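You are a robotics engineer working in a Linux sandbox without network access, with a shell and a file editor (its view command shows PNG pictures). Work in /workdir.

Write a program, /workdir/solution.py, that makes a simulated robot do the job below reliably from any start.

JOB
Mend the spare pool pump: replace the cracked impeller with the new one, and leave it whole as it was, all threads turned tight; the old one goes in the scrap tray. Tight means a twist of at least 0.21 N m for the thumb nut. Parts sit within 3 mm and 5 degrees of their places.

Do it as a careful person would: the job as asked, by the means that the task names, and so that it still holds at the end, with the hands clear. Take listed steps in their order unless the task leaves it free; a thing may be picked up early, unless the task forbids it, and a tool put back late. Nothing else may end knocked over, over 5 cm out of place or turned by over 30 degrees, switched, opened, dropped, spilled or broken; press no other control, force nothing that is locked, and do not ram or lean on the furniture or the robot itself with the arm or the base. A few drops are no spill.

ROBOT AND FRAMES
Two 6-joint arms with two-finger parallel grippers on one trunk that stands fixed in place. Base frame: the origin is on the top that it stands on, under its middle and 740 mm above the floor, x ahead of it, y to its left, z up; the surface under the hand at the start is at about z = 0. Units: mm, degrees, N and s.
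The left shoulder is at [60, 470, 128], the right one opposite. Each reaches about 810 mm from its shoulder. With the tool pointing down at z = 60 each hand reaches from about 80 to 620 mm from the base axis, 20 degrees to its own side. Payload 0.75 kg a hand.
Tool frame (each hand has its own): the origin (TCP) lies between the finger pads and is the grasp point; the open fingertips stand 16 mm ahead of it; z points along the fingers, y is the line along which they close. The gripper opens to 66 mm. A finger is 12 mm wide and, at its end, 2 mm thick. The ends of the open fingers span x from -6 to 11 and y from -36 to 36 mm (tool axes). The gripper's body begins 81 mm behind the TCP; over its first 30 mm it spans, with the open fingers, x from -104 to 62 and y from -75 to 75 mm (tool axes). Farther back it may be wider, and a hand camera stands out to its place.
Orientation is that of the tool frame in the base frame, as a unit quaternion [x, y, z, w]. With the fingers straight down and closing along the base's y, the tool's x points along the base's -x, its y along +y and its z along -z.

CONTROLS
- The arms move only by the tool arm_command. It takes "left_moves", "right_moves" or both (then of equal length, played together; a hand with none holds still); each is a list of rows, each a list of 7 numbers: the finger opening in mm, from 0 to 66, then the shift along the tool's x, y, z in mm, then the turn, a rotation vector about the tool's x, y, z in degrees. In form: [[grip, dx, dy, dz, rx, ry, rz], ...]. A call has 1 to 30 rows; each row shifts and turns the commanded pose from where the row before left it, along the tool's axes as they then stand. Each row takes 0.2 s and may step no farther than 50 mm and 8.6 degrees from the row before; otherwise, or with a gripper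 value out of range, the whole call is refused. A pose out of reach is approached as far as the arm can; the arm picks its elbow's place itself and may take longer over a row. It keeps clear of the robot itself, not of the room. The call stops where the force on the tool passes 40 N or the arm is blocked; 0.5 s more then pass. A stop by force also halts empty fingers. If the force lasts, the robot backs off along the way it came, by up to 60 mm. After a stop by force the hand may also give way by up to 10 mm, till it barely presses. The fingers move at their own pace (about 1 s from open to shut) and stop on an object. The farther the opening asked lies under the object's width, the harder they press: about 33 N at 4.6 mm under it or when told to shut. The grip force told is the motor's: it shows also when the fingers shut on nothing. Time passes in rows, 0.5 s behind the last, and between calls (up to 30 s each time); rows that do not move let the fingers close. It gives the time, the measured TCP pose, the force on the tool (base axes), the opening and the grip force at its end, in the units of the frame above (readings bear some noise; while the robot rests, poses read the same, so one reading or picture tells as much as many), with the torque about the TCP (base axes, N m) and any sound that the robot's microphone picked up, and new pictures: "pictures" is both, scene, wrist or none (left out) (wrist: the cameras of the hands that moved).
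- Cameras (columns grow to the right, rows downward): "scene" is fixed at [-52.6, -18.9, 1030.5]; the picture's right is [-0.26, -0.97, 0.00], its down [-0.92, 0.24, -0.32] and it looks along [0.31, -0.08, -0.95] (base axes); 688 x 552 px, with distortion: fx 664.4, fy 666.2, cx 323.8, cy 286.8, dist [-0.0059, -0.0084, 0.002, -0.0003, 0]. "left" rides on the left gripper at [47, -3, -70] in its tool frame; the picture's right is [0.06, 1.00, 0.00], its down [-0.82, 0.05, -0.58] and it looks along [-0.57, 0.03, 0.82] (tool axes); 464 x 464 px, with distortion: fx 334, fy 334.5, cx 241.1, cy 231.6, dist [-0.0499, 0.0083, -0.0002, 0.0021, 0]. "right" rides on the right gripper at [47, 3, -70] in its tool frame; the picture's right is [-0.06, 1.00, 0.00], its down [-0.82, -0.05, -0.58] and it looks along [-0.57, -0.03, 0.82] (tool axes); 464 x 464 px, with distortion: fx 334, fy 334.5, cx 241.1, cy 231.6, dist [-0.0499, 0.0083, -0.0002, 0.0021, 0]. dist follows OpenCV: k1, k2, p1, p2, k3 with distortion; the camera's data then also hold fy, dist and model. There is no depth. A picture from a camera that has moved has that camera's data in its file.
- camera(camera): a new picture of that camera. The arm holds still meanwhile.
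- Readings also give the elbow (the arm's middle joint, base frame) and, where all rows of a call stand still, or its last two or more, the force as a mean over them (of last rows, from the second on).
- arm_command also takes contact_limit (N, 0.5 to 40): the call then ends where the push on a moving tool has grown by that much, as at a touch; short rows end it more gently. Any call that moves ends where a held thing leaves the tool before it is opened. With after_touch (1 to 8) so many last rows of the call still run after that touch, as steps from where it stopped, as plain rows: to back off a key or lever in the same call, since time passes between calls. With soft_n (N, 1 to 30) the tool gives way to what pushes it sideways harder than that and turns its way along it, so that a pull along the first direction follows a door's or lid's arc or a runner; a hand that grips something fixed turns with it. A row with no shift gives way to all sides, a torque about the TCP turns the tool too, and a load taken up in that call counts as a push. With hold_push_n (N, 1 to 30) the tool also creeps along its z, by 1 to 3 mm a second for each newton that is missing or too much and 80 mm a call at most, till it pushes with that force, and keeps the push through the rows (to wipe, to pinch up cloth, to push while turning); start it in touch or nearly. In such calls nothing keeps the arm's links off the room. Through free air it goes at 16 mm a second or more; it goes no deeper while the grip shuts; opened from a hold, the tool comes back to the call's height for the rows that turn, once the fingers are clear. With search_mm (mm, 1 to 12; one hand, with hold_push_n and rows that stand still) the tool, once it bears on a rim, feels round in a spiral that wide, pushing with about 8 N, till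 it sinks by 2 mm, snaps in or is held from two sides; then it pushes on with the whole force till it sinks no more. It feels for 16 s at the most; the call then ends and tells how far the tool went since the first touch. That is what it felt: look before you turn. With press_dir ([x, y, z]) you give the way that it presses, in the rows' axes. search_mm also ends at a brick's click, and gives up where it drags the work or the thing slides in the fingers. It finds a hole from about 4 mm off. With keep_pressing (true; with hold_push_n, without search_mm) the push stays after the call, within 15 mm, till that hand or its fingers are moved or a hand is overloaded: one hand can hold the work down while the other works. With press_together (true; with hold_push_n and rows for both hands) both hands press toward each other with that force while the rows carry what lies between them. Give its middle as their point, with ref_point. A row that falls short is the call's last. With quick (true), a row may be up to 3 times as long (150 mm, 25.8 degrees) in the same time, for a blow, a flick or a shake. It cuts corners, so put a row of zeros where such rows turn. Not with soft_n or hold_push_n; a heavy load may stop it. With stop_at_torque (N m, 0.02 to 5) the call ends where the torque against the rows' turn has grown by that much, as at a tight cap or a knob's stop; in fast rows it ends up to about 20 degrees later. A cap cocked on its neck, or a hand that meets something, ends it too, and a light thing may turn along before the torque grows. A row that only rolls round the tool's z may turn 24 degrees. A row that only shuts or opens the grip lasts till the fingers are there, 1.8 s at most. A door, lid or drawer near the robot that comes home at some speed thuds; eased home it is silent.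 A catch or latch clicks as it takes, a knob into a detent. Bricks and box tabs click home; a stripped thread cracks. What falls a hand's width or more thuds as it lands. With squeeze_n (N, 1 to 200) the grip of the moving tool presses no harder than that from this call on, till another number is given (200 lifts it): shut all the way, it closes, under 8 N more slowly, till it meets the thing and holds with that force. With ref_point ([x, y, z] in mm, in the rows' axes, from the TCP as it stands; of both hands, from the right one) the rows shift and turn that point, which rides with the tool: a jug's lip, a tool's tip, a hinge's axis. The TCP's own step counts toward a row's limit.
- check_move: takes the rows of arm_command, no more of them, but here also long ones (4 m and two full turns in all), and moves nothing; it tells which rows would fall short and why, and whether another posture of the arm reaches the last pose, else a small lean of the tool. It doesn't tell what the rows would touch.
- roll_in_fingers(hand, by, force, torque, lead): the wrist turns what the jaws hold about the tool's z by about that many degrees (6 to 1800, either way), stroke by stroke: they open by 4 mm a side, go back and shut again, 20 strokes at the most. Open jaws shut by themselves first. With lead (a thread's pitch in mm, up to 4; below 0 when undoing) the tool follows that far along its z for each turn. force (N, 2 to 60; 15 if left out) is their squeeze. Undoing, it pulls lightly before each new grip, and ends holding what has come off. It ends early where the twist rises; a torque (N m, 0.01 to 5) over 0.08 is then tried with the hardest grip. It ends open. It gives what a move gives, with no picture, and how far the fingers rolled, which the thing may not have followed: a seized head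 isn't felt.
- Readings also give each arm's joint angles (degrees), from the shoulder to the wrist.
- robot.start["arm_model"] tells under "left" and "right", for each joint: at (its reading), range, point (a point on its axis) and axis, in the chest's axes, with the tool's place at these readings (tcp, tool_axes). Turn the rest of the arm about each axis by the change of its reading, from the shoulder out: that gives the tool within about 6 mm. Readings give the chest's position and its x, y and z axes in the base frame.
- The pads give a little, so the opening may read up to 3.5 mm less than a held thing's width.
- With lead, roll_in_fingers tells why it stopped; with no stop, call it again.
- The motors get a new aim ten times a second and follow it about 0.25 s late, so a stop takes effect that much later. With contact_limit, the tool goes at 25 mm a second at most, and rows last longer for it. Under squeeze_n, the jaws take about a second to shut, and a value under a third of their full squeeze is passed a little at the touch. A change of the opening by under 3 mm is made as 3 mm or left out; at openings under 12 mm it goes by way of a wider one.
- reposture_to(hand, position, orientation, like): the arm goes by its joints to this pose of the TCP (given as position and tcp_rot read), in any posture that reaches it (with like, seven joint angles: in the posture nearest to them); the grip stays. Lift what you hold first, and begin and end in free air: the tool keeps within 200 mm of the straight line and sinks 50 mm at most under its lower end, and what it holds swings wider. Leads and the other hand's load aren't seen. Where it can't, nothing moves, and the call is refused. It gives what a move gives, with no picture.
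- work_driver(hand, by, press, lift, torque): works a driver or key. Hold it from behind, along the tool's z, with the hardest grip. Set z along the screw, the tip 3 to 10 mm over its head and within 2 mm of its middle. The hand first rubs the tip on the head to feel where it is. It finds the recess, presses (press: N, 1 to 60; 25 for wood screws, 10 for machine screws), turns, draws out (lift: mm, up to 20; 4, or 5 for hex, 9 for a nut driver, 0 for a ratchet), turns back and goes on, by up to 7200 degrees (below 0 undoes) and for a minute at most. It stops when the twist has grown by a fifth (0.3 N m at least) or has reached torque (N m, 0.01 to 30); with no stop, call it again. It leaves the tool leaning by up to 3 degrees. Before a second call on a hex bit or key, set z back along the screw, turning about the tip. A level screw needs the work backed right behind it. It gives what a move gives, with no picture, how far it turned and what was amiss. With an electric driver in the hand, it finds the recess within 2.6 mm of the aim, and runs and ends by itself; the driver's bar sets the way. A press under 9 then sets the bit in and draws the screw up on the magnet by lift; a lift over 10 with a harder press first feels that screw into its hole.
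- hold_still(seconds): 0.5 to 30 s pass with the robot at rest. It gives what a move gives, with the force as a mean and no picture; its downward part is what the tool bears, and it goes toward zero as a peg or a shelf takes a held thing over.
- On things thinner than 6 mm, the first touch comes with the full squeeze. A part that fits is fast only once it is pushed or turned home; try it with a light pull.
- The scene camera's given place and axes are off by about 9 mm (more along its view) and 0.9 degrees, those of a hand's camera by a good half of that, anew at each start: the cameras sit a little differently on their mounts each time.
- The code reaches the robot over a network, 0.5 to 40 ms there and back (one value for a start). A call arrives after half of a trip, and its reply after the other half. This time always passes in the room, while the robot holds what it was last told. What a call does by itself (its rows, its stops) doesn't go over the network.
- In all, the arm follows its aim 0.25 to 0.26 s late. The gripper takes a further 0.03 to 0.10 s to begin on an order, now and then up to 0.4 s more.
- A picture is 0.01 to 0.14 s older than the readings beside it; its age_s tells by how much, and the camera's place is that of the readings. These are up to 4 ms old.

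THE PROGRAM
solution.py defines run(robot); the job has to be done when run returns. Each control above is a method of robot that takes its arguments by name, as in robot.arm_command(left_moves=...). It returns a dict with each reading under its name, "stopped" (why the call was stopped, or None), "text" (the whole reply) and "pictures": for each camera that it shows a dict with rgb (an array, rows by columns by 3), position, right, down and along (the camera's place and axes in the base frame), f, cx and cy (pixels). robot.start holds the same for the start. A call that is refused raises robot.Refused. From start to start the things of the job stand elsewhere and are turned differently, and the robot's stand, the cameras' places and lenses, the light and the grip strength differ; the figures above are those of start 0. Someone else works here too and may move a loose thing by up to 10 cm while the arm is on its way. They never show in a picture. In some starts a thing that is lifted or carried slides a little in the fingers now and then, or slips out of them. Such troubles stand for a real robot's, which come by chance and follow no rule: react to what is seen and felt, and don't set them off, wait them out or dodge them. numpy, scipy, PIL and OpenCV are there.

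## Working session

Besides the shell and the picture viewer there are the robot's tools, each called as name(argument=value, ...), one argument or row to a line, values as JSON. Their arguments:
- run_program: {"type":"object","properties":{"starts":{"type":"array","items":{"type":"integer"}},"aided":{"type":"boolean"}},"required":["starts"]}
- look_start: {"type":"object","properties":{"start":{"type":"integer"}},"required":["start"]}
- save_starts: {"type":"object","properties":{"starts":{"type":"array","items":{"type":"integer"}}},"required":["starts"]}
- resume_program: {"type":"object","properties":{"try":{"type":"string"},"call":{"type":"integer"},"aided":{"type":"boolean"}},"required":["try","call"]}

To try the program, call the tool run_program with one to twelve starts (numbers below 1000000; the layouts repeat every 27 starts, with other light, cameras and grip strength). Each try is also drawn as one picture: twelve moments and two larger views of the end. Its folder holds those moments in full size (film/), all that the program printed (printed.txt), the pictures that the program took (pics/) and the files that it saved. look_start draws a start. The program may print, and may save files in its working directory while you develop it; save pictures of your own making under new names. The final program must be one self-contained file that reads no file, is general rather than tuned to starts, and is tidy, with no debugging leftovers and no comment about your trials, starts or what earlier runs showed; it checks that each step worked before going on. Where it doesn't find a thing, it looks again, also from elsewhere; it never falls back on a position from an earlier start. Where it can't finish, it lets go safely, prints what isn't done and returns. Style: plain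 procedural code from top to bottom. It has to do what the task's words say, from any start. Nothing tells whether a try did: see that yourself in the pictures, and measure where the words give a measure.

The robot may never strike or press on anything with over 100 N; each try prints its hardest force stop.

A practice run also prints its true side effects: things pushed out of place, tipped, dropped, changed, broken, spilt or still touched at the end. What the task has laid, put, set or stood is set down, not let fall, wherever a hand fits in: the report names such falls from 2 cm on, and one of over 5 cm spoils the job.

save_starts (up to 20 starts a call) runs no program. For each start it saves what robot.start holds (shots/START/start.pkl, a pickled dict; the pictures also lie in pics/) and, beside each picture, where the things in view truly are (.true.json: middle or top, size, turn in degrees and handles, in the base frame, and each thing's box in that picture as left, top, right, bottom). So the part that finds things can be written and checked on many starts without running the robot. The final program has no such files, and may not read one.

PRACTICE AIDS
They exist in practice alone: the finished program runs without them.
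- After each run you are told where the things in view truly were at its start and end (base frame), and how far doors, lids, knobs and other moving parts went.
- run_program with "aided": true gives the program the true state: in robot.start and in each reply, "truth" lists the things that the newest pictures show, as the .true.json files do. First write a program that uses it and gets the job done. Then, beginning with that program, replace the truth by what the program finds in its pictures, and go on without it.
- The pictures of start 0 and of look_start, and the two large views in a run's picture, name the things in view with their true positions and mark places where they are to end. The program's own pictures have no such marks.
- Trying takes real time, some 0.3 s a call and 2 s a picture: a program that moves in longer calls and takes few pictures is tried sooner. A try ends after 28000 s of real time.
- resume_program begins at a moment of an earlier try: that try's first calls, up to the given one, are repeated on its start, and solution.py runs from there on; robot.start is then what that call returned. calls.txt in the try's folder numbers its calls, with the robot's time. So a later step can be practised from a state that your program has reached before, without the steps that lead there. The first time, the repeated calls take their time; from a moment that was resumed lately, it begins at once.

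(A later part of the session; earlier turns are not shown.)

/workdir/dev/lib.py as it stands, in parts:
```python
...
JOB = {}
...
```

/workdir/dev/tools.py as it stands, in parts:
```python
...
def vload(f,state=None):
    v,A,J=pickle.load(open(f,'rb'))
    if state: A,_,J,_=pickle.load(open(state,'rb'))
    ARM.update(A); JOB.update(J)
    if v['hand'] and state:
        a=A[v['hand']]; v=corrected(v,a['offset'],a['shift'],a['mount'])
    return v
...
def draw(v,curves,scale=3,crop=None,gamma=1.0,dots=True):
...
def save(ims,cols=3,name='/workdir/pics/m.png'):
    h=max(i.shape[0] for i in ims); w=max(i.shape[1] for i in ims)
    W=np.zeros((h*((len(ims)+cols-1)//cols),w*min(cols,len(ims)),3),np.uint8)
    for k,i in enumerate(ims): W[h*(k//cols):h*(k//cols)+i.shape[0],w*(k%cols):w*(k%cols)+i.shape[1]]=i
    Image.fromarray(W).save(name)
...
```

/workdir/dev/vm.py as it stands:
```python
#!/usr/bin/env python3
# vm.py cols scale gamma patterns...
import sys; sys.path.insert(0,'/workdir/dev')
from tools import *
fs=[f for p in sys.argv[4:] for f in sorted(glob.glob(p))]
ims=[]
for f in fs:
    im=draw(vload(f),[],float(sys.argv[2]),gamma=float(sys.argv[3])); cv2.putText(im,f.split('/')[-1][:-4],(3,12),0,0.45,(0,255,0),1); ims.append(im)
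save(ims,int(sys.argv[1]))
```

run_program(
  starts=[27,28,29,31,32,33,35,42,43,48,49,51],
)

```text
start 27: the program ran to its end; ended at 1391 s after 861 calls; force stops 0; side effects: none; picture: runs/048_start27/film.png
truly, at the start (base frame, mm): new impeller middle [168.0, -18.0, 16.0], turned -116.0 degrees; pump diffuser middle [277.0, 106.0, 161.0], turned -90.0 degrees; pump housing middle [264.0, 106.0, 181.0], turned -90.0 degrees; thumb nut middle [232.0, 152.0, 202.0], turned -90.0 degrees; thumb nut middle [323.0, 152.0, 202.0], turned -90.0 degrees; thumb nut middle [232.0, 61.0, 202.0], turned -90.0 degrees; thumb nut middle [323.0, 61.0, 202.0], turned -90.0 degrees; cracked impeller middle [277.0, 106.0, 158.0], turned -90.0 degrees; spare scrap top [257.0, -244.0, 4.0], turned -90.0 degrees; scrap tray middle [257.0, -244.0, 15.0], turned -90.0 degrees; leaflet middle [478.0, -194.0, 133.0], turned -95.0 degrees
truly, at the end (base frame, mm): pump diffuser middle [277.0, 106.0, 161.0], turned -90.0 degrees; pump housing middle [263.0, 106.0, 181.0], turned -90.0 degrees; thumb nut middle [232.0, 152.0, 202.0], turned 42.0 degrees; thumb nut middle [323.0, 152.0, 202.0], turned -73.0 degrees; thumb nut middle [232.0, 61.0, 202.0], turned -45.0 degrees; thumb nut middle [323.0, 61.0, 202.0], turned 8.0 degrees; cracked impeller middle [251.0, -243.0, 20.0], turned -130.0 degrees; spare scrap top [257.0, -244.0, 4.0], turned -90.0 degrees; scrap tray middle [257.0, -244.0, 15.0], turned -90.0 degrees; leaflet middle [478.0, -194.0, 133.0], turned -95.0 degrees
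The first nut is tight, at about 0.39 N m.
The third nut is tight, at about 0.48 N m.
The second nut is tight, at about 0.45 N m.
The fourth nut is tight, at about 0.38 N m.
The pump is mended.

start 28: the program ran to its end; ended at 1636 s after 970 calls; force stops 0; side effects: none; picture: runs/048_start28/film.png
truly, at the start (base frame, mm): new impeller middle [200.0, 110.0, 16.0], turned 84.0 degrees; pump diffuser middle [348.0, 106.0, 161.0], turned -90.0 degrees; pump housing middle [334.0, 106.0, 181.0], turned -90.0 degrees; thumb nut middle [303.0, 152.0, 202.0], turned -90.0 degrees; thumb nut middle [394.0, 152.0, 202.0], turned -90.0 degrees; thumb nut middle [303.0, 61.0, 202.0], turned -90.0 degrees; thumb nut middle [394.0, 61.0, 202.0], turned -90.0 degrees; spare scrap top [328.0, -244.0, 4.0], turned -90.0 degrees; scrap tray middle [328.0, -244.0, 15.0], turned -90.0 degrees
truly, at the end (base frame, mm): new impeller middle [348.0, 107.0, 158.0], turned 90.0 degrees; pump diffuser middle [348.0, 106.0, 161.0], turned -90.0 degrees; pump housing middle [334.0, 106.0, 181.0], turned -90.0 degrees; thumb nut middle [303.0, 152.0, 202.0], turned 29.0 degrees; thumb nut middle [394.0, 152.0, 202.0], turned -17.0 degrees; thumb nut middle [303.0, 61.0, 202.0], turned 24.0 degrees; thumb nut middle [394.0, 61.0, 202.0], turned 51.0 degrees; cracked impeller middle [331.0, -245.0, 20.0], turned -143.0 degrees; spare scrap top [328.0, -244.0, 4.0], turned -90.0 degrees; scrap tray middle [328.0, -244.0, 15.0], turned -90.0 degrees
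Mishap: the first nut isn't where it was.
The first nut is tight, at about 0.41 N m.
The third nut is tight, at about 0.39 N m.
The second nut is tight, at about 0.38 N m.
The fourth nut is tight, at about 0.38 N m.
The pump is mended.

start 29: the program ran to its end; ended at 1758 s after 981 calls; force stops 0; side effects: none; picture: runs/048_start29/film.png
truly, at the start (base frame, mm): new impeller middle [264.0, -77.0, 16.0], turned -75.0 degrees; pump housing middle [370.0, 71.0, 181.0], turned -90.0 degrees; thumb nut middle [338.0, 116.0, 202.0], turned -90.0 degrees; thumb nut middle [429.0, 116.0, 202.0], turned -90.0 degrees; thumb nut middle [338.0, 25.0, 202.0], turned -90.0 degrees; thumb nut middle [429.0, 25.0, 202.0], turned -90.0 degrees; spare scrap top [363.0, -279.0, 4.0], turned -90.0 degrees; scrap tray middle [363.0, -279.0, 15.0], turned -90.0 degrees
truly, at the end (base frame, mm): pump housing middle [369.0, 70.0, 181.0], turned -90.0 degrees; thumb nut middle [338.0, 116.0, 202.0], turned -3.0 degrees; thumb nut middle [429.0, 116.0, 202.0], turned 10.0 degrees; thumb nut middle [338.0, 25.0, 202.0], turned 16.0 degrees; thumb nut middle [429.0, 25.0, 202.0], turned -130.0 degrees; cracked impeller middle [363.0, -285.0, 20.0], turned 179.0 degrees; spare scrap top [363.0, -279.0, 4.0], turned -90.0 degrees; scrap tray middle [363.0, -279.0, 15.0], turned -90.0 degrees
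The first nut is tight, at about 0.46 N m.
The third nut is tight, at about 0.42 N m.
The second nut is tight, at about 0.38 N m.
The fourth nut is tight, at about 0.38 N m.
The pump is mended.

start 31: the program ran to its end; ended at 1736 s after 948 calls; force stops 0; side effects: none; picture: runs/048_start31/film.png
truly, at the start (base frame, mm): new impeller middle [203.0, 17.0, 16.0], turned -28.0 degrees; pump housing middle [370.0, 71.0, 181.0], turned -90.0 degrees; thumb nut middle [338.0, 116.0, 202.0], turned -90.0 degrees; thumb nut middle [429.0, 116.0, 202.0], turned -90.0 degrees; thumb nut middle [338.0, 25.0, 202.0], turned -90.0 degrees; thumb nut middle [429.0, 25.0, 202.0], turned -90.0 degrees; spare scrap top [363.0, -279.0, 4.0], turned -90.0 degrees; scrap tray middle [363.0, -279.0, 15.0], turned -90.0 degrees
truly, at the end (base frame, mm): pump housing middle [369.0, 71.0, 181.0], turned -90.0 degrees; thumb nut middle [338.0, 116.0, 202.0], turned 86.0 degrees; thumb nut middle [429.0, 116.0, 202.0], turned 1.0 degrees; thumb nut middle [338.0, 25.0, 202.0], turned 27.0 degrees; thumb nut middle [429.0, 25.0, 202.0], turned -90.0 degrees; cracked impeller middle [363.0, -281.0, 20.0], turned -142.0 degrees; spare scrap top [363.0, -279.0, 4.0], turned -90.0 degrees; scrap tray middle [363.0, -279.0, 15.0], turned -90.0 degrees
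The first nut is tight, at about 0.40 N m.
The third nut is tight, at about 0.39 N m.
The second nut is tight, at about 0.43 N m.
The fourth nut is tight, at about 0.46 N m.
The pump is mended.

start 32: the program ran to its end; ended at 1610 s after 1002 calls; force stops 0; side effects: none; picture: runs/048_start32/film.png
truly, at the start (base frame, mm): new impeller middle [190.0, -68.0, 16.0], turned -46.0 degrees; pump housing middle [334.0, -35.0, 181.0], turned -90.0 degrees; thumb nut middle [303.0, 10.0, 202.0], turned -90.0 degrees; thumb nut middle [394.0, 10.0, 202.0], turned -90.0 degrees; thumb nut middle [303.0, -81.0, 202.0], turned -90.0 degrees; thumb nut middle [394.0, -81.0, 202.0], turned -90.0 degrees; spare scrap top [328.0, -385.0, 4.0], turned -90.0 degrees; leaflet middle [528.0, -317.0, 133.0], turned -98.0 degrees; scrap tray middle [328.0, -385.0, 15.0], turned -90.0 degrees
truly, at the end (base frame, mm): pump housing middle [334.0, -36.0, 181.0], turned -90.0 degrees; thumb nut middle [303.0, 10.0, 202.0], turned -67.0 degrees; thumb nut middle [394.0, 10.0, 202.0], turned -2.0 degrees; thumb nut middle [303.0, -81.0, 202.0], turned -1.0 degrees; thumb nut middle [394.0, -81.0, 202.0], turned -2.0 degrees; cracked impeller middle [327.0, -379.0, 20.0], turned -78.0 degrees; spare scrap top [328.0, -385.0, 4.0], turned -90.0 degrees; scrap tray middle [328.0, -385.0, 15.0], turned -90.0 degrees; leaflet middle [528.0, -317.0, 133.0], turned -98.0 degrees
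The first nut is tight, at about 0.41 N m.
The third nut is tight, at about 0.42 N m.
The second nut is tight, at about 0.41 N m.
The fourth nut is tight, at about 0.43 N m.
The pump is mended.

start 33: the program ran to its end; ended at 1587 s after 918 calls; force stops 0; side effects: none; picture: runs/048_start33/film.png
truly, at the start (base frame, mm): new impeller middle [111.0, -115.0, 16.0], turned 162.0 degrees; pump housing middle [264.0, 35.0, 181.0], turned -90.0 degrees; thumb nut middle [232.0, 81.0, 202.0], turned -90.0 degrees; thumb nut middle [323.0, 81.0, 202.0], turned -90.0 degrees; thumb nut middle [232.0, -10.0, 202.0], turned -90.0 degrees; thumb nut middle [323.0, -10.0, 202.0], turned -90.0 degrees; spare scrap top [257.0, -315.0, 4.0], turned -90.0 degrees; leaflet middle [492.0, -287.0, 133.0], turned -82.0 degrees; scrap tray middle [257.0, -315.0, 15.0], turned -90.0 degrees
truly, at the end (base frame, mm): pump diffuser middle [277.0, 36.0, 161.0], turned -90.0 degrees; pump housing middle [264.0, 36.0, 181.0], turned -90.0 degrees; thumb nut middle [232.0, 81.0, 202.0], turned 14.0 degrees; thumb nut middle [323.0, 81.0, 202.0], turned 5.0 degrees; thumb nut middle [232.0, -10.0, 202.0], turned -30.0 degrees; thumb nut middle [323.0, -10.0, 202.0], turned 129.0 degrees; cracked impeller middle [260.0, -310.0, 20.0], turned -130.0 degrees; spare scrap top [257.0, -315.0, 4.0], turned -90.0 degrees; scrap tray middle [257.0, -315.0, 15.0], turned -90.0 degrees; leaflet middle [492.0, -287.0, 133.0], turned -82.0 degrees
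Mishap: the diffuser isn't where it was.
The first nut is tight, at about 0.39 N m.
The third nut is tight, at about 0.38 N m.
The second nut is tight, at about 0.46 N m.
The fourth nut is tight, at about 0.45 N m.
The pump is mended.

start 35: the program ran to its end; ended at 1793 s after 1037 calls; force stops 0; side effects: none; picture: runs/048_start35/film.png
truly, at the start (base frame, mm): new impeller middle [192.0, 2.0, 16.0], turned 160.0 degrees; pump housing middle [370.0, 71.0, 181.0], turned -90.0 degrees; thumb nut middle [338.0, 116.0, 202.0], turned -90.0 degrees; thumb nut middle [429.0, 116.0, 202.0], turned -90.0 degrees; thumb nut middle [338.0, 25.0, 202.0], turned -90.0 degrees; thumb nut middle [429.0, 25.0, 202.0], turned -90.0 degrees; spare scrap top [363.0, -279.0, 4.0], turned -90.0 degrees; scrap tray middle [363.0, -279.0, 15.0], turned -90.0 degrees
truly, at the end (base frame, mm): pump housing middle [370.0, 71.0, 181.0], turned -90.0 degrees; thumb nut middle [338.0, 116.0, 202.0], turned -18.0 degrees; thumb nut middle [429.0, 116.0, 202.0], turned -6.0 degrees; thumb nut middle [338.0, 25.0, 202.0], turned 38.0 degrees; thumb nut middle [429.0, 25.0, 202.0], turned -90.0 degrees; cracked impeller middle [361.0, -278.0, 20.0], turned -172.0 degrees; spare scrap top [363.0, -279.0, 4.0], turned -90.0 degrees; scrap tray middle [363.0, -279.0, 15.0], turned -90.0 degrees
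Mishap: the left hand was stopped on its way.
The first nut is tight, at about 0.38 N m.
The third nut is tight, at about 0.44 N m.
The second nut is tight, at about 0.39 N m.
The fourth nut is tight, at about 0.46 N m.
The pump is mended.

start 42: the program ran to its end; ended at 1796 s after 990 calls; force stops 0; side effects: none; picture: runs/048_start42/film.png
truly, at the start (base frame, mm): new impeller middle [196.0, -232.0, 16.0], turned 142.0 degrees; pump housing middle [334.0, -35.0, 181.0], turned -90.0 degrees; thumb nut middle [303.0, 10.0, 202.0], turned -90.0 degrees; thumb nut middle [394.0, 10.0, 202.0], turned -90.0 degrees; thumb nut middle [303.0, -81.0, 202.0], turned -90.0 degrees; thumb nut middle [394.0, -81.0, 202.0], turned -90.0 degrees; spare scrap top [328.0, -385.0, 4.0], turned -90.0 degrees; scrap tray middle [328.0, -385.0, 15.0], turned -90.0 degrees; leaflet middle [578.0, -341.0, 133.0], turned -98.0 degrees
truly, at the end (base frame, mm): pump housing middle [335.0, -36.0, 181.0], turned -90.0 degrees; thumb nut middle [303.0, 10.0, 202.0], turned -42.0 degrees; thumb nut middle [394.0, 10.0, 202.0], turned -4.0 degrees; thumb nut middle [303.0, -81.0, 202.0], turned -21.0 degrees; thumb nut middle [394.0, -81.0, 202.0], turned 16.0 degrees; cracked impeller middle [327.0, -387.0, 20.0], turned -44.0 degrees; spare scrap top [328.0, -385.0, 4.0], turned -90.0 degrees; scrap tray middle [328.0, -385.0, 15.0], turned -90.0 degrees; leaflet middle [578.0, -341.0, 133.0], turned -98.0 degrees
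Mishap: the diffuser isn't where it was.
The first nut is tight, at about 0.46 N m.
The third nut is tight, at about 0.47 N m.
The second nut is tight, at about 0.43 N m.
The fourth nut is tight, at about 0.43 N m.
The pump is mended.

start 43: the program ran to its end; ended at 1930 s after 1098 calls; force stops 0; side effects: none; picture: runs/048_start43/film.png
truly, at the start (base frame, mm): new impeller middle [193.0, -25.0, 16.0], turned 27.0 degrees; pump housing middle [334.0, -35.0, 181.0], turned -90.0 degrees; thumb nut middle [303.0, 10.0, 202.0], turned -90.0 degrees; thumb nut middle [394.0, 10.0, 202.0], turned -90.0 degrees; thumb nut middle [303.0, -81.0, 202.0], turned -90.0 degrees; thumb nut middle [394.0, -81.0, 202.0], turned -90.0 degrees; spare scrap top [328.0, -385.0, 4.0], turned -90.0 degrees; scrap tray middle [328.0, -385.0, 15.0], turned -90.0 degrees; leaflet middle [588.0, -332.0, 133.0], turned -97.0 degrees
truly, at the end (base frame, mm): pump housing middle [334.0, -35.0, 181.0], turned -90.0 degrees; thumb nut middle [303.0, 10.0, 202.0], turned -27.0 degrees; thumb nut middle [394.0, 10.0, 202.0], turned -41.0 degrees; thumb nut middle [303.0, -81.0, 202.0], turned 56.0 degrees; thumb nut middle [394.0, -81.0, 202.0], turned 26.0 degrees; cracked impeller middle [329.0, -389.0, 20.0], turned 140.0 degrees; spare scrap top [328.0, -385.0, 4.0], turned -90.0 degrees; scrap tray middle [328.0, -385.0, 15.0], turned -90.0 degrees; leaflet middle [588.0, -332.0, 133.0], turned -97.0 degrees
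Mishap: the new impeller isn't in its seat.
The first nut is tight, at about 0.43 N m.
The third nut is tight, at about 0.43 N m.
The second nut is tight, at about 0.39 N m.
The fourth nut is tight, at about 0.42 N m.
The pump is mended.

start 48: the program ran to its end; ended at 1595 s after 921 calls; force stops 0; side effects: none; picture: runs/048_start48/film.png
truly, at the start (base frame, mm): new impeller middle [187.0, -127.0, 16.0], turned -74.0 degrees; pump diffuser middle [277.0, 35.0, 161.0], turned -90.0 degrees; pump housing middle [264.0, 35.0, 181.0], turned -90.0 degrees; thumb nut middle [232.0, 81.0, 202.0], turned -90.0 degrees; thumb nut middle [323.0, 81.0, 202.0], turned -90.0 degrees; thumb nut middle [232.0, -10.0, 202.0], turned -90.0 degrees; thumb nut middle [323.0, -10.0, 202.0], turned -90.0 degrees; spare scrap top [257.0, -315.0, 4.0], turned -90.0 degrees; leaflet middle [496.0, -283.0, 133.0], turned -86.0 degrees; scrap tray middle [257.0, -315.0, 15.0], turned -90.0 degrees
truly, at the end (base frame, mm): pump diffuser middle [277.0, 36.0, 161.0], turned -90.0 degrees; pump housing middle [264.0, 35.0, 181.0], turned -90.0 degrees; thumb nut middle [232.0, 81.0, 202.0], turned 41.0 degrees; thumb nut middle [323.0, 81.0, 202.0], turned -31.0 degrees; thumb nut middle [232.0, -10.0, 202.0], turned -23.0 degrees; thumb nut middle [323.0, -10.0, 202.0], turned 165.0 degrees; cracked impeller middle [262.0, -309.0, 20.0], turned -140.0 degrees; spare scrap top [257.0, -315.0, 4.0], turned -90.0 degrees; scrap tray middle [257.0, -315.0, 15.0], turned -90.0 degrees; leaflet middle [496.0, -283.0, 133.0], turned -86.0 degrees
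The first nut is tight, at about 0.43 N m.
The third nut is tight, at about 0.40 N m.
The second nut is tight, at about 0.41 N m.
The fourth nut is tight, at about 0.45 N m.
The pump is mended.

start 49: the program ran to its end; ended at 1832 s after 1028 calls; force stops 0; side effects: none; picture: runs/048_start49/film.png
truly, at the start (base frame, mm): new impeller middle [154.0, -252.0, 16.0], turned -21.0 degrees; pump diffuser middle [348.0, -35.0, 161.0], turned -90.0 degrees; pump housing middle [334.0, -35.0, 181.0], turned -90.0 degrees; thumb nut middle [303.0, 10.0, 202.0], turned -90.0 degrees; thumb nut middle [394.0, 10.0, 202.0], turned -90.0 degrees; thumb nut middle [303.0, -81.0, 202.0], turned -90.0 degrees; thumb nut middle [394.0, -81.0, 202.0], turned -90.0 degrees; spare scrap top [328.0, -385.0, 4.0], turned -90.0 degrees; scrap tray middle [328.0, -385.0, 15.0], turned -90.0 degrees; leaflet middle [564.0, -353.0, 133.0], turned -83.0 degrees
truly, at the end (base frame, mm): pump diffuser middle [347.0, -36.0, 161.0], turned -88.0 degrees; pump housing middle [334.0, -36.0, 181.0], turned -90.0 degrees; thumb nut middle [303.0, 10.0, 202.0], turned -14.0 degrees; thumb nut middle [394.0, 10.0, 202.0], turned -30.0 degrees; thumb nut middle [303.0, -81.0, 202.0], turned 25.0 degrees; thumb nut middle [394.0, -81.0, 202.0], turned -7.0 degrees; cracked impeller middle [327.0, -383.0, 20.0], turned -80.0 degrees; spare scrap top [328.0, -385.0, 4.0], turned -90.0 degrees; scrap tray middle [328.0, -385.0, 15.0], turned -90.0 degrees; leaflet middle [564.0, -353.0, 133.0], turned -83.0 degrees
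The first nut is tight, at about 0.49 N m.
The third nut is tight, at about 0.45 N m.
Mishap: the second nut isn't where it was.
The second nut is tight, at about 0.41 N m.
The fourth nut is tight, at about 0.46 N m.
The pump is mended.

start 51: the program ran to its end; ended at 1647 s after 969 calls; force stops 0; side effects: none; picture: runs/048_start51/film.png
truly, at the start (base frame, mm): new impeller middle [134.0, -64.0, 16.0], turned -158.0 degrees; pump housing middle [264.0, 35.0, 181.0], turned -90.0 degrees; thumb nut middle [232.0, 81.0, 202.0], turned -90.0 degrees; thumb nut middle [323.0, 81.0, 202.0], turned -90.0 degrees; thumb nut middle [232.0, -10.0, 202.0], turned -90.0 degrees; thumb nut middle [323.0, -10.0, 202.0], turned -90.0 degrees; spare scrap top [257.0, -315.0, 4.0], turned -90.0 degrees; leaflet middle [498.0, -201.0, 133.0], turned -86.0 degrees; scrap tray middle [257.0, -315.0, 15.0], turned -90.0 degrees
truly, at the end (base frame, mm): pump diffuser middle [277.0, 36.0, 161.0], turned -90.0 degrees; pump housing middle [263.0, 36.0, 181.0], turned -90.0 degrees; thumb nut middle [232.0, 81.0, 202.0], turned -25.0 degrees; thumb nut middle [323.0, 81.0, 202.0], turned 5.0 degrees; thumb nut middle [232.0, -10.0, 202.0], turned 7.0 degrees; thumb nut middle [323.0, -10.0, 202.0], turned 22.0 degrees; cracked impeller middle [257.0, -316.0, 20.0], turned -31.0 degrees; spare scrap top [257.0, -315.0, 4.0], turned -90.0 degrees; scrap tray middle [257.0, -315.0, 15.0], turned -90.0 degrees; leaflet middle [498.0, -201.0, 133.0], turned -86.0 degrees
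The first nut is tight, at about 0.38 N m.
The third nut is tight, at about 0.50 N m.
The second nut is tight, at about 0.40 N m.
The fourth nut is tight, at about 0.43 N m.
The pump is mended.
```

```bash
cd /workdir/runs; ls 048_start35 | head; ls 048_start35/pics | wc -l; head -5 048_start35/calls.txt | cut -c1-400; grep -n -i "stop\|block" 048_start35/calls.txt | cut -c1-400 | head; cat 048_start35/printed.txt; cmp ../solution.py ../dev/bak/final_a.py && echo same
```

```text
calls.txt
film
film.png
pics
printed.txt
solution.py
234
1 4.2 s arm_command
2 8.3 s arm_command
3 9.0 s arm_command
4 10.5 s arm_command
5 11.3 s arm_command
Mishap: the left hand was stopped on its way.
The first nut is tight, at about 0.38 N m.
The third nut is tight, at about 0.44 N m.
The second nut is tight, at about 0.39 N m.
The fourth nut is tight, at about 0.46 N m.
The pump is mended.
same
```

View /workdir/runs/048_start35/film.png

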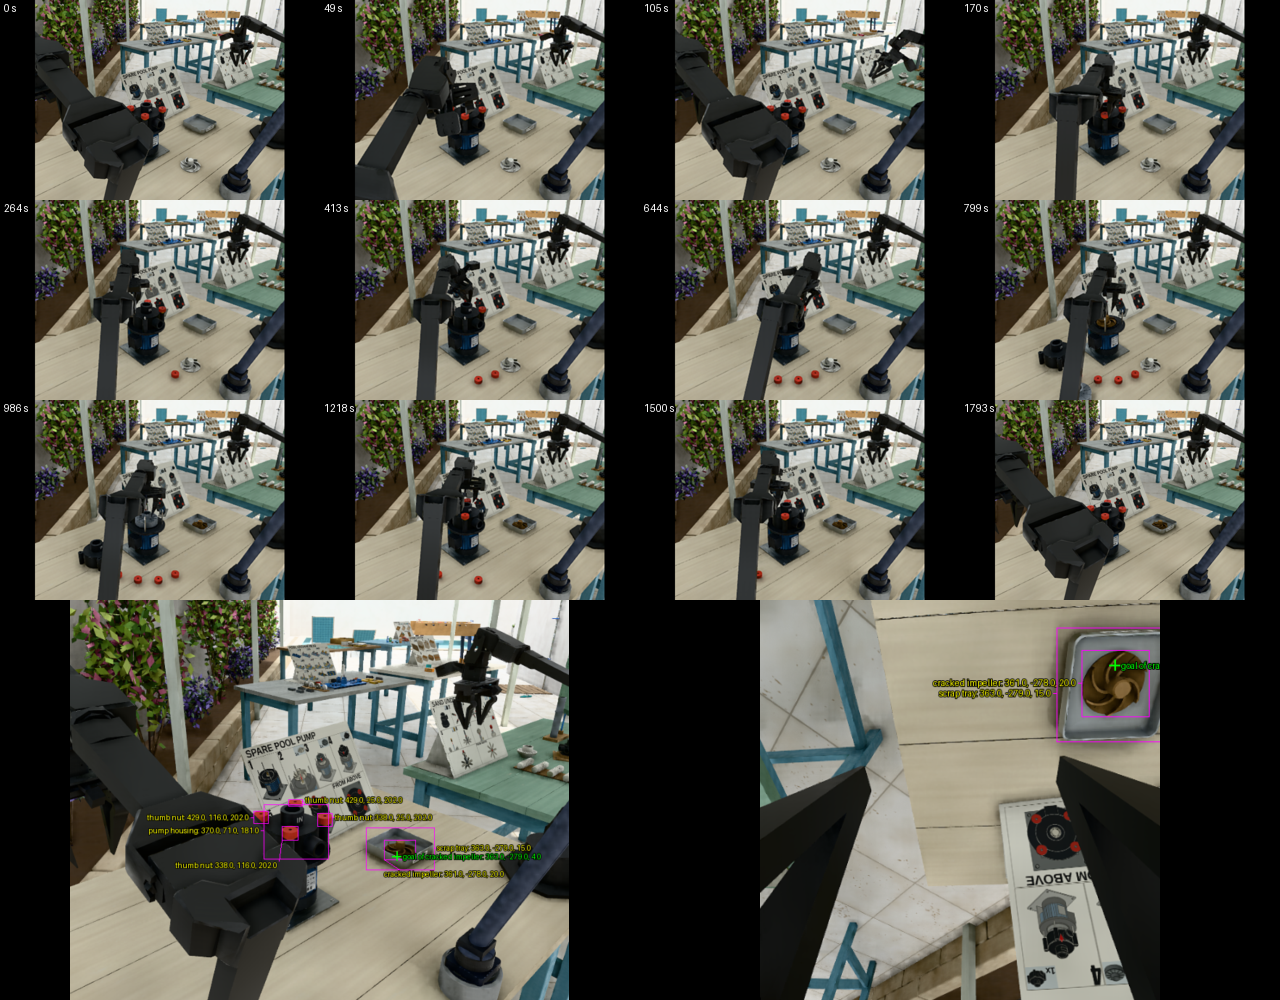

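```bash
cd /workdir/runs/048_start35; ls pics | grep png | tr '\n' ' '; cat ../../dev/mont.py; cat pics/$(ls pics | grep json | head -1)
```

```text
000_left.png 000_right.png 000_scene.png 004_left.png 006_left.png 009_left.png 011_left.png 014_left.png 016_left.png 019_left.png 021_left.png 023_left.png 026_left.png 029_left.png 031_left.png 034_left.png 036_left.png 039_left.png 045_right.png 047_right.png 050_right.png 052_right.png 054_right.png 057_right.png 059_right.png 062_right.png 064_right.png 067_right.png 070_right.png 072_right.png 075_right.png 077_right.png 081_left.png 085_left.png 1001_left.png 1003_left.png 1019_left.png 1023_left.png 1103_left.png 116_left.png 136_left.png 138_left.png 142_left.png 170_left.png 189_left.png 191_left.png 196_left.png 259_left.png 276_left.png 279_left.png 283_left.png 327_left.png 344_left.png 346_left.png 349_left.png 356_left.png 358_left.png 375_left.png 377_left.png 381_left.png 386_left.png 392_left.png 394_left.png 399_left.png 404_left.png 406_left.png 424_left.png 427_left.png 431_left.png 434_left.png 436_left.png 455_left.png 460_right.png 462_right.png 466_right.png 471_right.png 473_right.png 491_right.png 495_right.png 499_left.png 504_left.png 510_left.png 512_left.png 541_left.png 543_left.png 548_left.png 554_left.png 556_left.png 574_left.png 576_left.png 581_left.png 586_left.png 588_left.png 617_left.png 620_left.png 625_left.png 631_left.png 634_left.png 651_left.png 654_left.png 710_left.png 712_left.png 717_left.png 721_left.png 723_left.png 738_left.png 743_left.png 893_left.png 895_left.png 899_left.png 903_left.png 906_left.png 923_left.png 928_left.png 987_left.png 990_left.png 995_left.png #!/usr/bin/env python3
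import sys
from PIL import Image, ImageDraw
# mont.py out cols scale files... ; file may have :x0,y0,x1,y1 crop
out,cols,scale=sys.argv[1],int(sys.argv[2]),float(sys.argv[3])
ims=[]
for f in sys.argv[4:]:
    crop=None
    if ':' in f: f,c=f.split(':'); crop=tuple(map(int,c.split(',')))
    im=Image.open(f).convert('RGB')
    if crop: im=im.crop(crop)
    im=im.resize((int(im.width*scale),int(im.height*scale)),Image.LANCZOS)
    d=ImageDraw.Draw(im); t=f.split('/')[-1][:-4]; d.rectangle((0,0,6*len(t)+4,12),fill=(0,0,0)); d.text((2,0),t,fill=(255,255,0))
    ims.append(im)
w=max(i.width for i in ims); h=max(i.height for i in ims)
W=Image.new('RGB',(w*min(cols,len(ims)),h*((len(ims)+cols-1)//cols)))
for k,i in enumerate(ims): W.paste(i,(w*(k%cols),h*(k//cols)))
W.save(out)
{"position": [253.8, 467.7, 395.3], "right": [-0.0553, 0.9985, -0.0002], "down": [0.827, 0.0459, 0.5603], "along": [0.5595, 0.0308, -0.8283], "f": 334.0, "cx": 241.1, "cy": 231.6, "fy": 334.5, "dist": [-0.0499, 0.0083, -0.0002, 0.0021, 0], "model": "radial", "age_s": 0.111}
```

```bash
cd /workdir/runs/048_start35/pics; python3 ../../../dev/mont.py /workdir/pics/m.png 4 0.7 377_left.png 381_left.png 386_left.png 392_left.png 394_left.png 399_left.png 404_left.png 406_left.png; sed -n 384,394p ../calls.txt; cd ../../048_start43/pics;  ls | grep png | sort -n | tr '\n' ' '
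```

```text
384 813.8 s arm_command
385 814.7 s arm_command
386 815.6 s arm_command
387 816.5 s arm_command
388 817.5 s arm_command
389 818.4 s arm_command
390 819.3 s arm_command
391 820.2 s arm_command
392 821.1 s arm_command
393 822.0 s arm_command
394 823.0 s arm_command
000_left.png 000_right.png 000_scene.png 005_left.png 008_left.png 010_left.png 013_left.png 015_left.png 018_left.png 020_left.png 023_left.png 025_left.png 028_left.png 031_left.png 033_left.png 036_left.png 038_left.png 044_right.png 046_right.png 049_right.png 051_right.png 054_right.png 056_right.png 059_right.png 061_right.png 064_right.png 066_right.png 069_right.png 072_right.png 074_right.png 077_right.png 081_left.png 085_left.png 134_left.png 152_left.png 155_left.png 159_left.png 221_left.png 240_left.png 243_right.png 249_right.png 271_right.png 289_right.png 291_right.png 296_right.png 325_right.png 344_right.png 346_right.png 349_right.png 354_right.png 356_right.png 376_right.png 378_right.png 383_right.png 386_right.png 388_right.png 407_right.png 409_right.png 412_right.png 415_right.png 417_right.png 435_right.png 438_right.png 440_right.png 444_right.png 447_right.png 449_right.png 467_right.png 470_right.png 474_left.png 478_left.png 483_left.png 486_left.png 503_left.png 506_right.png 511_right.png 516_right.png 518_right.png 553_right.png 555_right.png 558_right.png 563_right.png 565_right.png 592_right.png 594_right.png 598_right.png 603_right.png 605_right.png 624_right.png 626_right.png 631_right.png 637_right.png 639_right.png 669_right.png 673_left.png 677_left.png 680_left.png 682_left.png 723_left.png 727_left.png 788_left.png 791_right.png 795_right.png 799_right.png 801_right.png 837_right.png 840_right.png 917_right.png 920_left.png 925_left.png 928_left.png 931_left.png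 947_left.png 952_left.png 1034_left.png 1037_right.png 1041_right.png 1046_right.png 1049_right.png 1087_right.png 1090_right.png 1165_right.png 
```

View /workdir/pics/m.png

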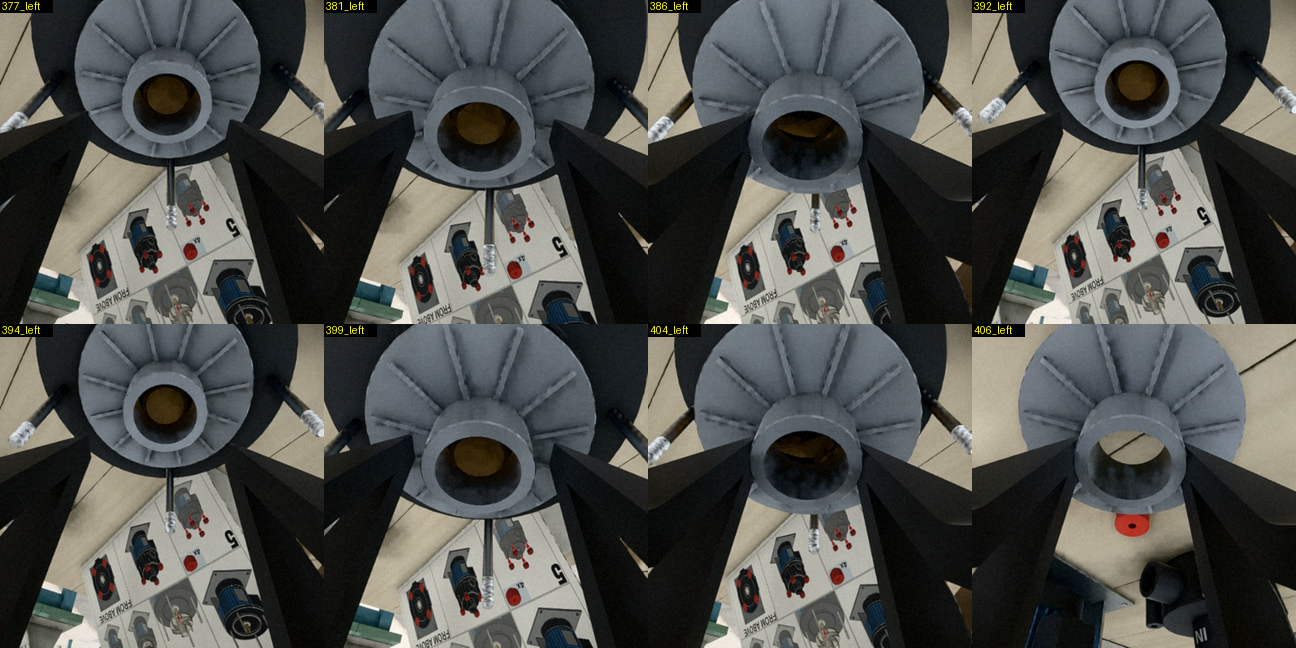

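```bash
cd /workdir/runs/048_start43/pics; python3 ../../../dev/mont.py /workdir/pics/m.png 4 0.7 412_right.png 516_right.png 518_right.png 553_right.png 558_right.png 563_right.png 565_right.png 592_right.png
```

```text
(no output)
```

View /workdir/pics/m.png

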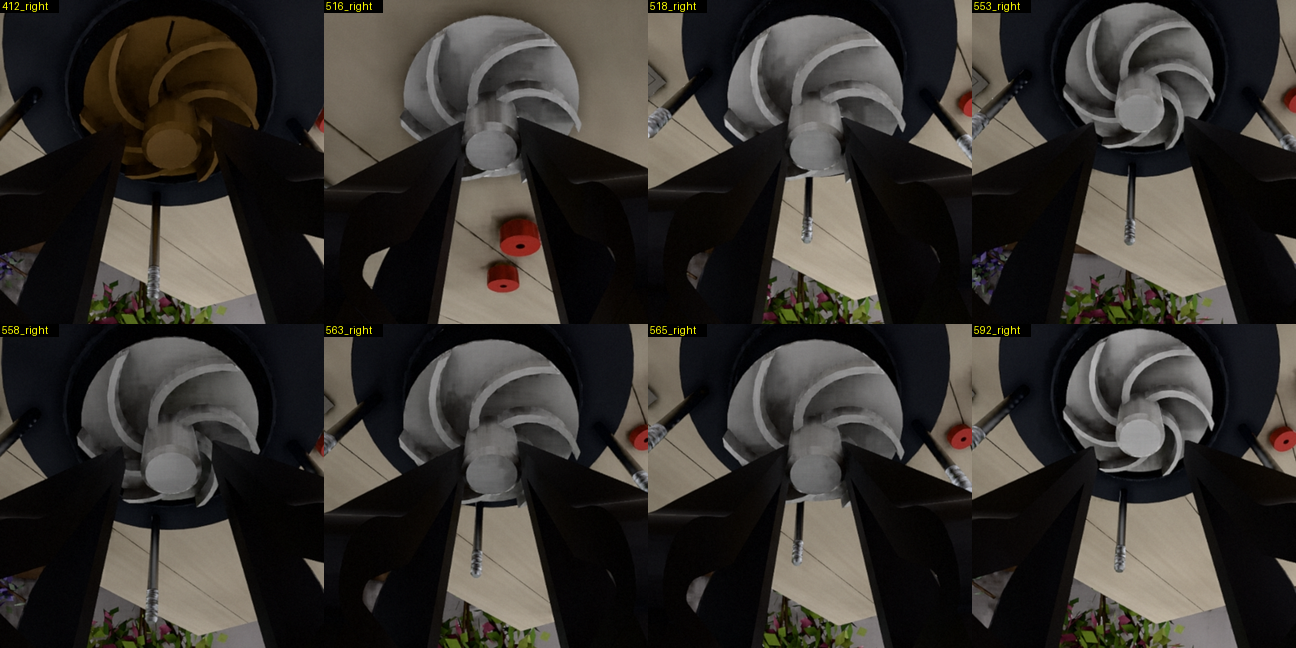

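```bash
cd /workdir/dev; python3 vm.py 8 0.42 0.6 '../runs/042*/views/*' '../runs/043*/views/*' '../runs/044*/views/*' '../runs/045*/views/*' '../runs/046*/views/*' '../runs/047*/views/*'; for r in ../runs/04[2-7]*; do echo $r $(ls $r/views | wc -l); done; nproc
```

```text
../runs/042_start23 8
../runs/043_start14 8
../runs/044_start14 8
../runs/045_start14 8
../runs/046_start15 8
../runs/047_start15 8
2
```

View /workdir/pics/m.png

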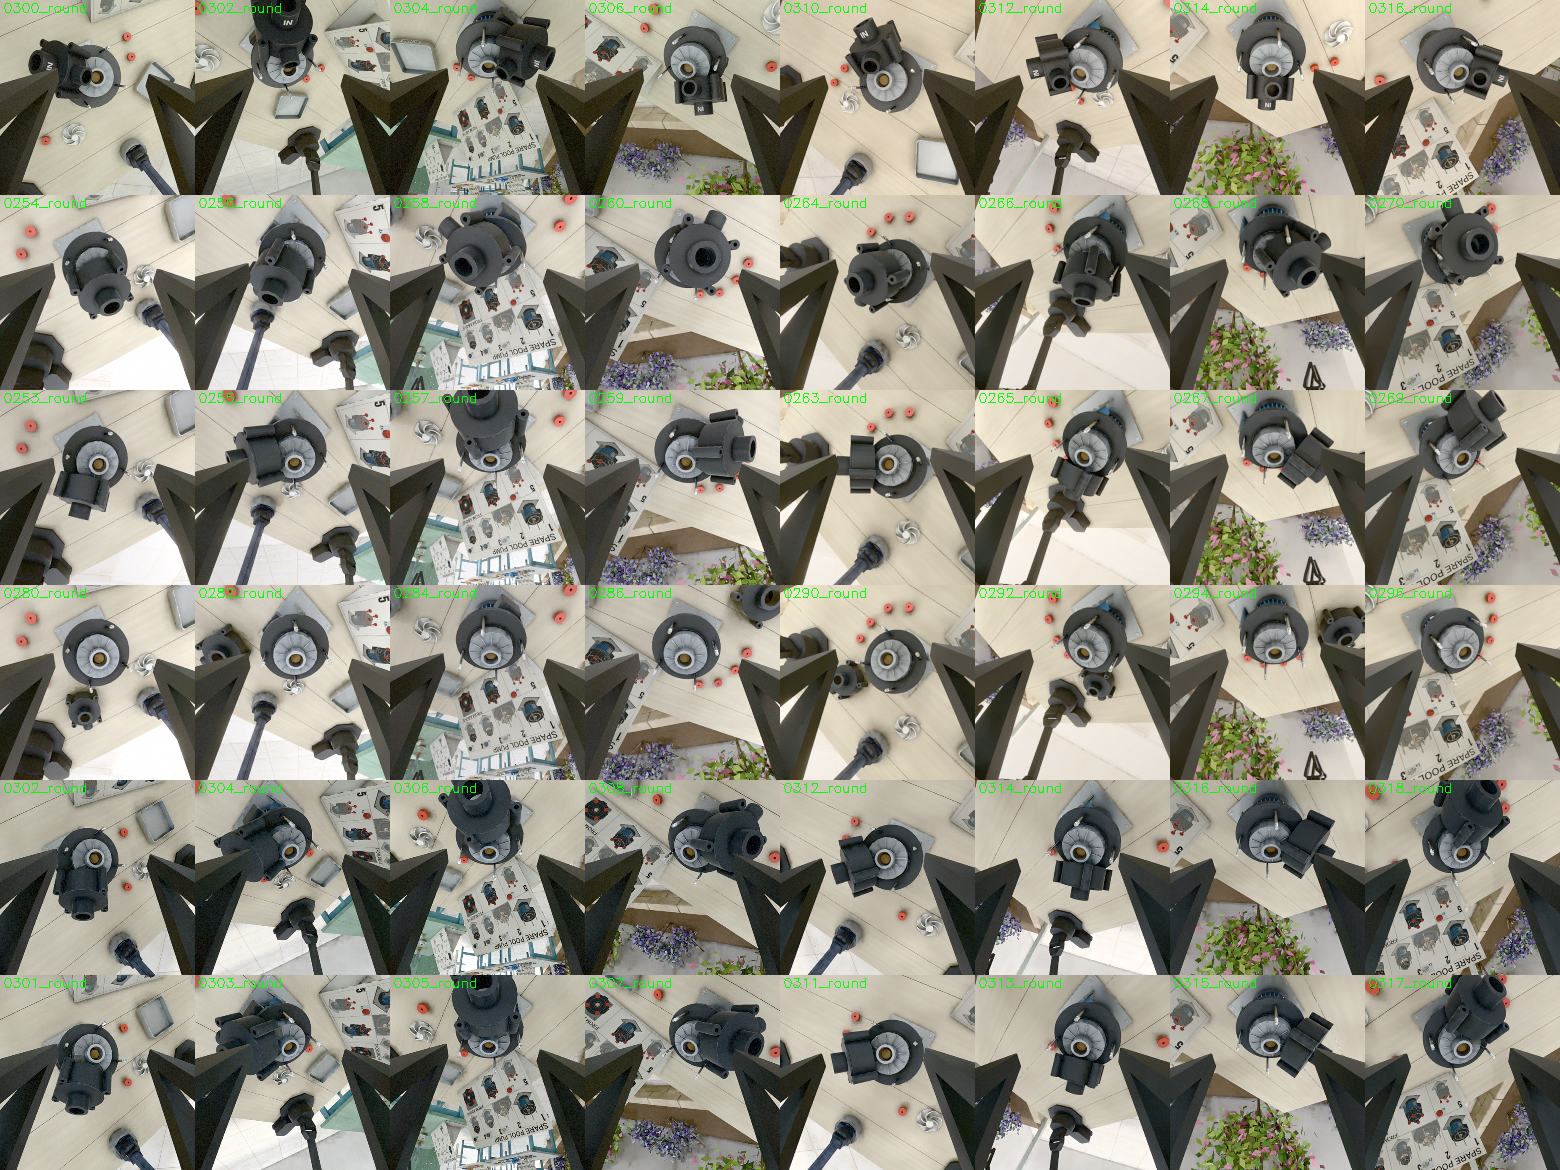

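```bash
cd /workdir/dev; cat > an11.py <<'E'
import sys,time
from tools import *
import scipy
def load(n):
    fs=sorted(glob.glob('/workdir/runs/%03d_*/views/*_round.pkl'%n))
    return [vload(f) for f in fs]
if __name__=='__main__':
    print(scipy.__version__, np.__version__)
    for n in range(42,48):
        vs=load(n)
        print(n, JOB['pump'], [ {k:t[k] for k in t if k not in('box',)} for t in vs[0]['truth'] if 'housing' in t['name']][:1])
    ims=[]
    for n in (42,43,44,46):
        vs=load(n)
        ims+=[draw(vs[i],[],0.85,gamma=0.5) for i in (0,2,3,7)]
    save(ims,4)
E
python3 an11.py
```

```text
1.16.1 2.3.5
42 [352.04  38.52   0.  ] [{'name': 'pump housing', 'centre': [401.0, 99.0, 174.0], 'size': [109.0, 136.0, 86.0], 'yaw': -43.0, 'tilt': 49, 'foot_top_z': [92.0, 255.0]}]
43 [278.28 108.95   0.  ] [{'name': 'pump housing', 'centre': [224.0, 118.0, 194.0], 'size': [109.0, 136.0, 86.0], 'yaw': -92.0, 'tilt': 25, 'foot_top_z': [125.0, 262.0]}]
44 [278.28 108.95   0.  ] [{'name': 'pump housing', 'centre': [209.0, 178.0, 153.0], 'size': [109.0, 136.0, 86.0], 'yaw': -126.0, 'tilt': 58, 'foot_top_z': [58.0, 247.0]}]
45 [278.28 108.95   0.  ] [{'name': 'pump housing', 'centre': [96.0, 233.0, 43.0], 'size': [109.0, 136.0, 86.0], 'yaw': -109.0, 'tilt': 0, 'foot_top_z': [0.0, 86.0]}]
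46 [349.36 -33.2    0.  ] [{'name': 'pump housing', 'centre': [275.0, 33.0, 154.0], 'size': [109.0, 136.0, 86.0], 'yaw': -119.0, 'tilt': 52, 'foot_top_z': [60.0, 247.0]}]
47 [349.36 -33.2    0.  ] [{'name': 'pump housing', 'centre': [287.0, 43.0, 153.0], 'size': [109.0, 136.0, 86.0], 'yaw': -140.0, 'tilt': 54, 'foot_top_z': [69.0, 237.0]}]
```

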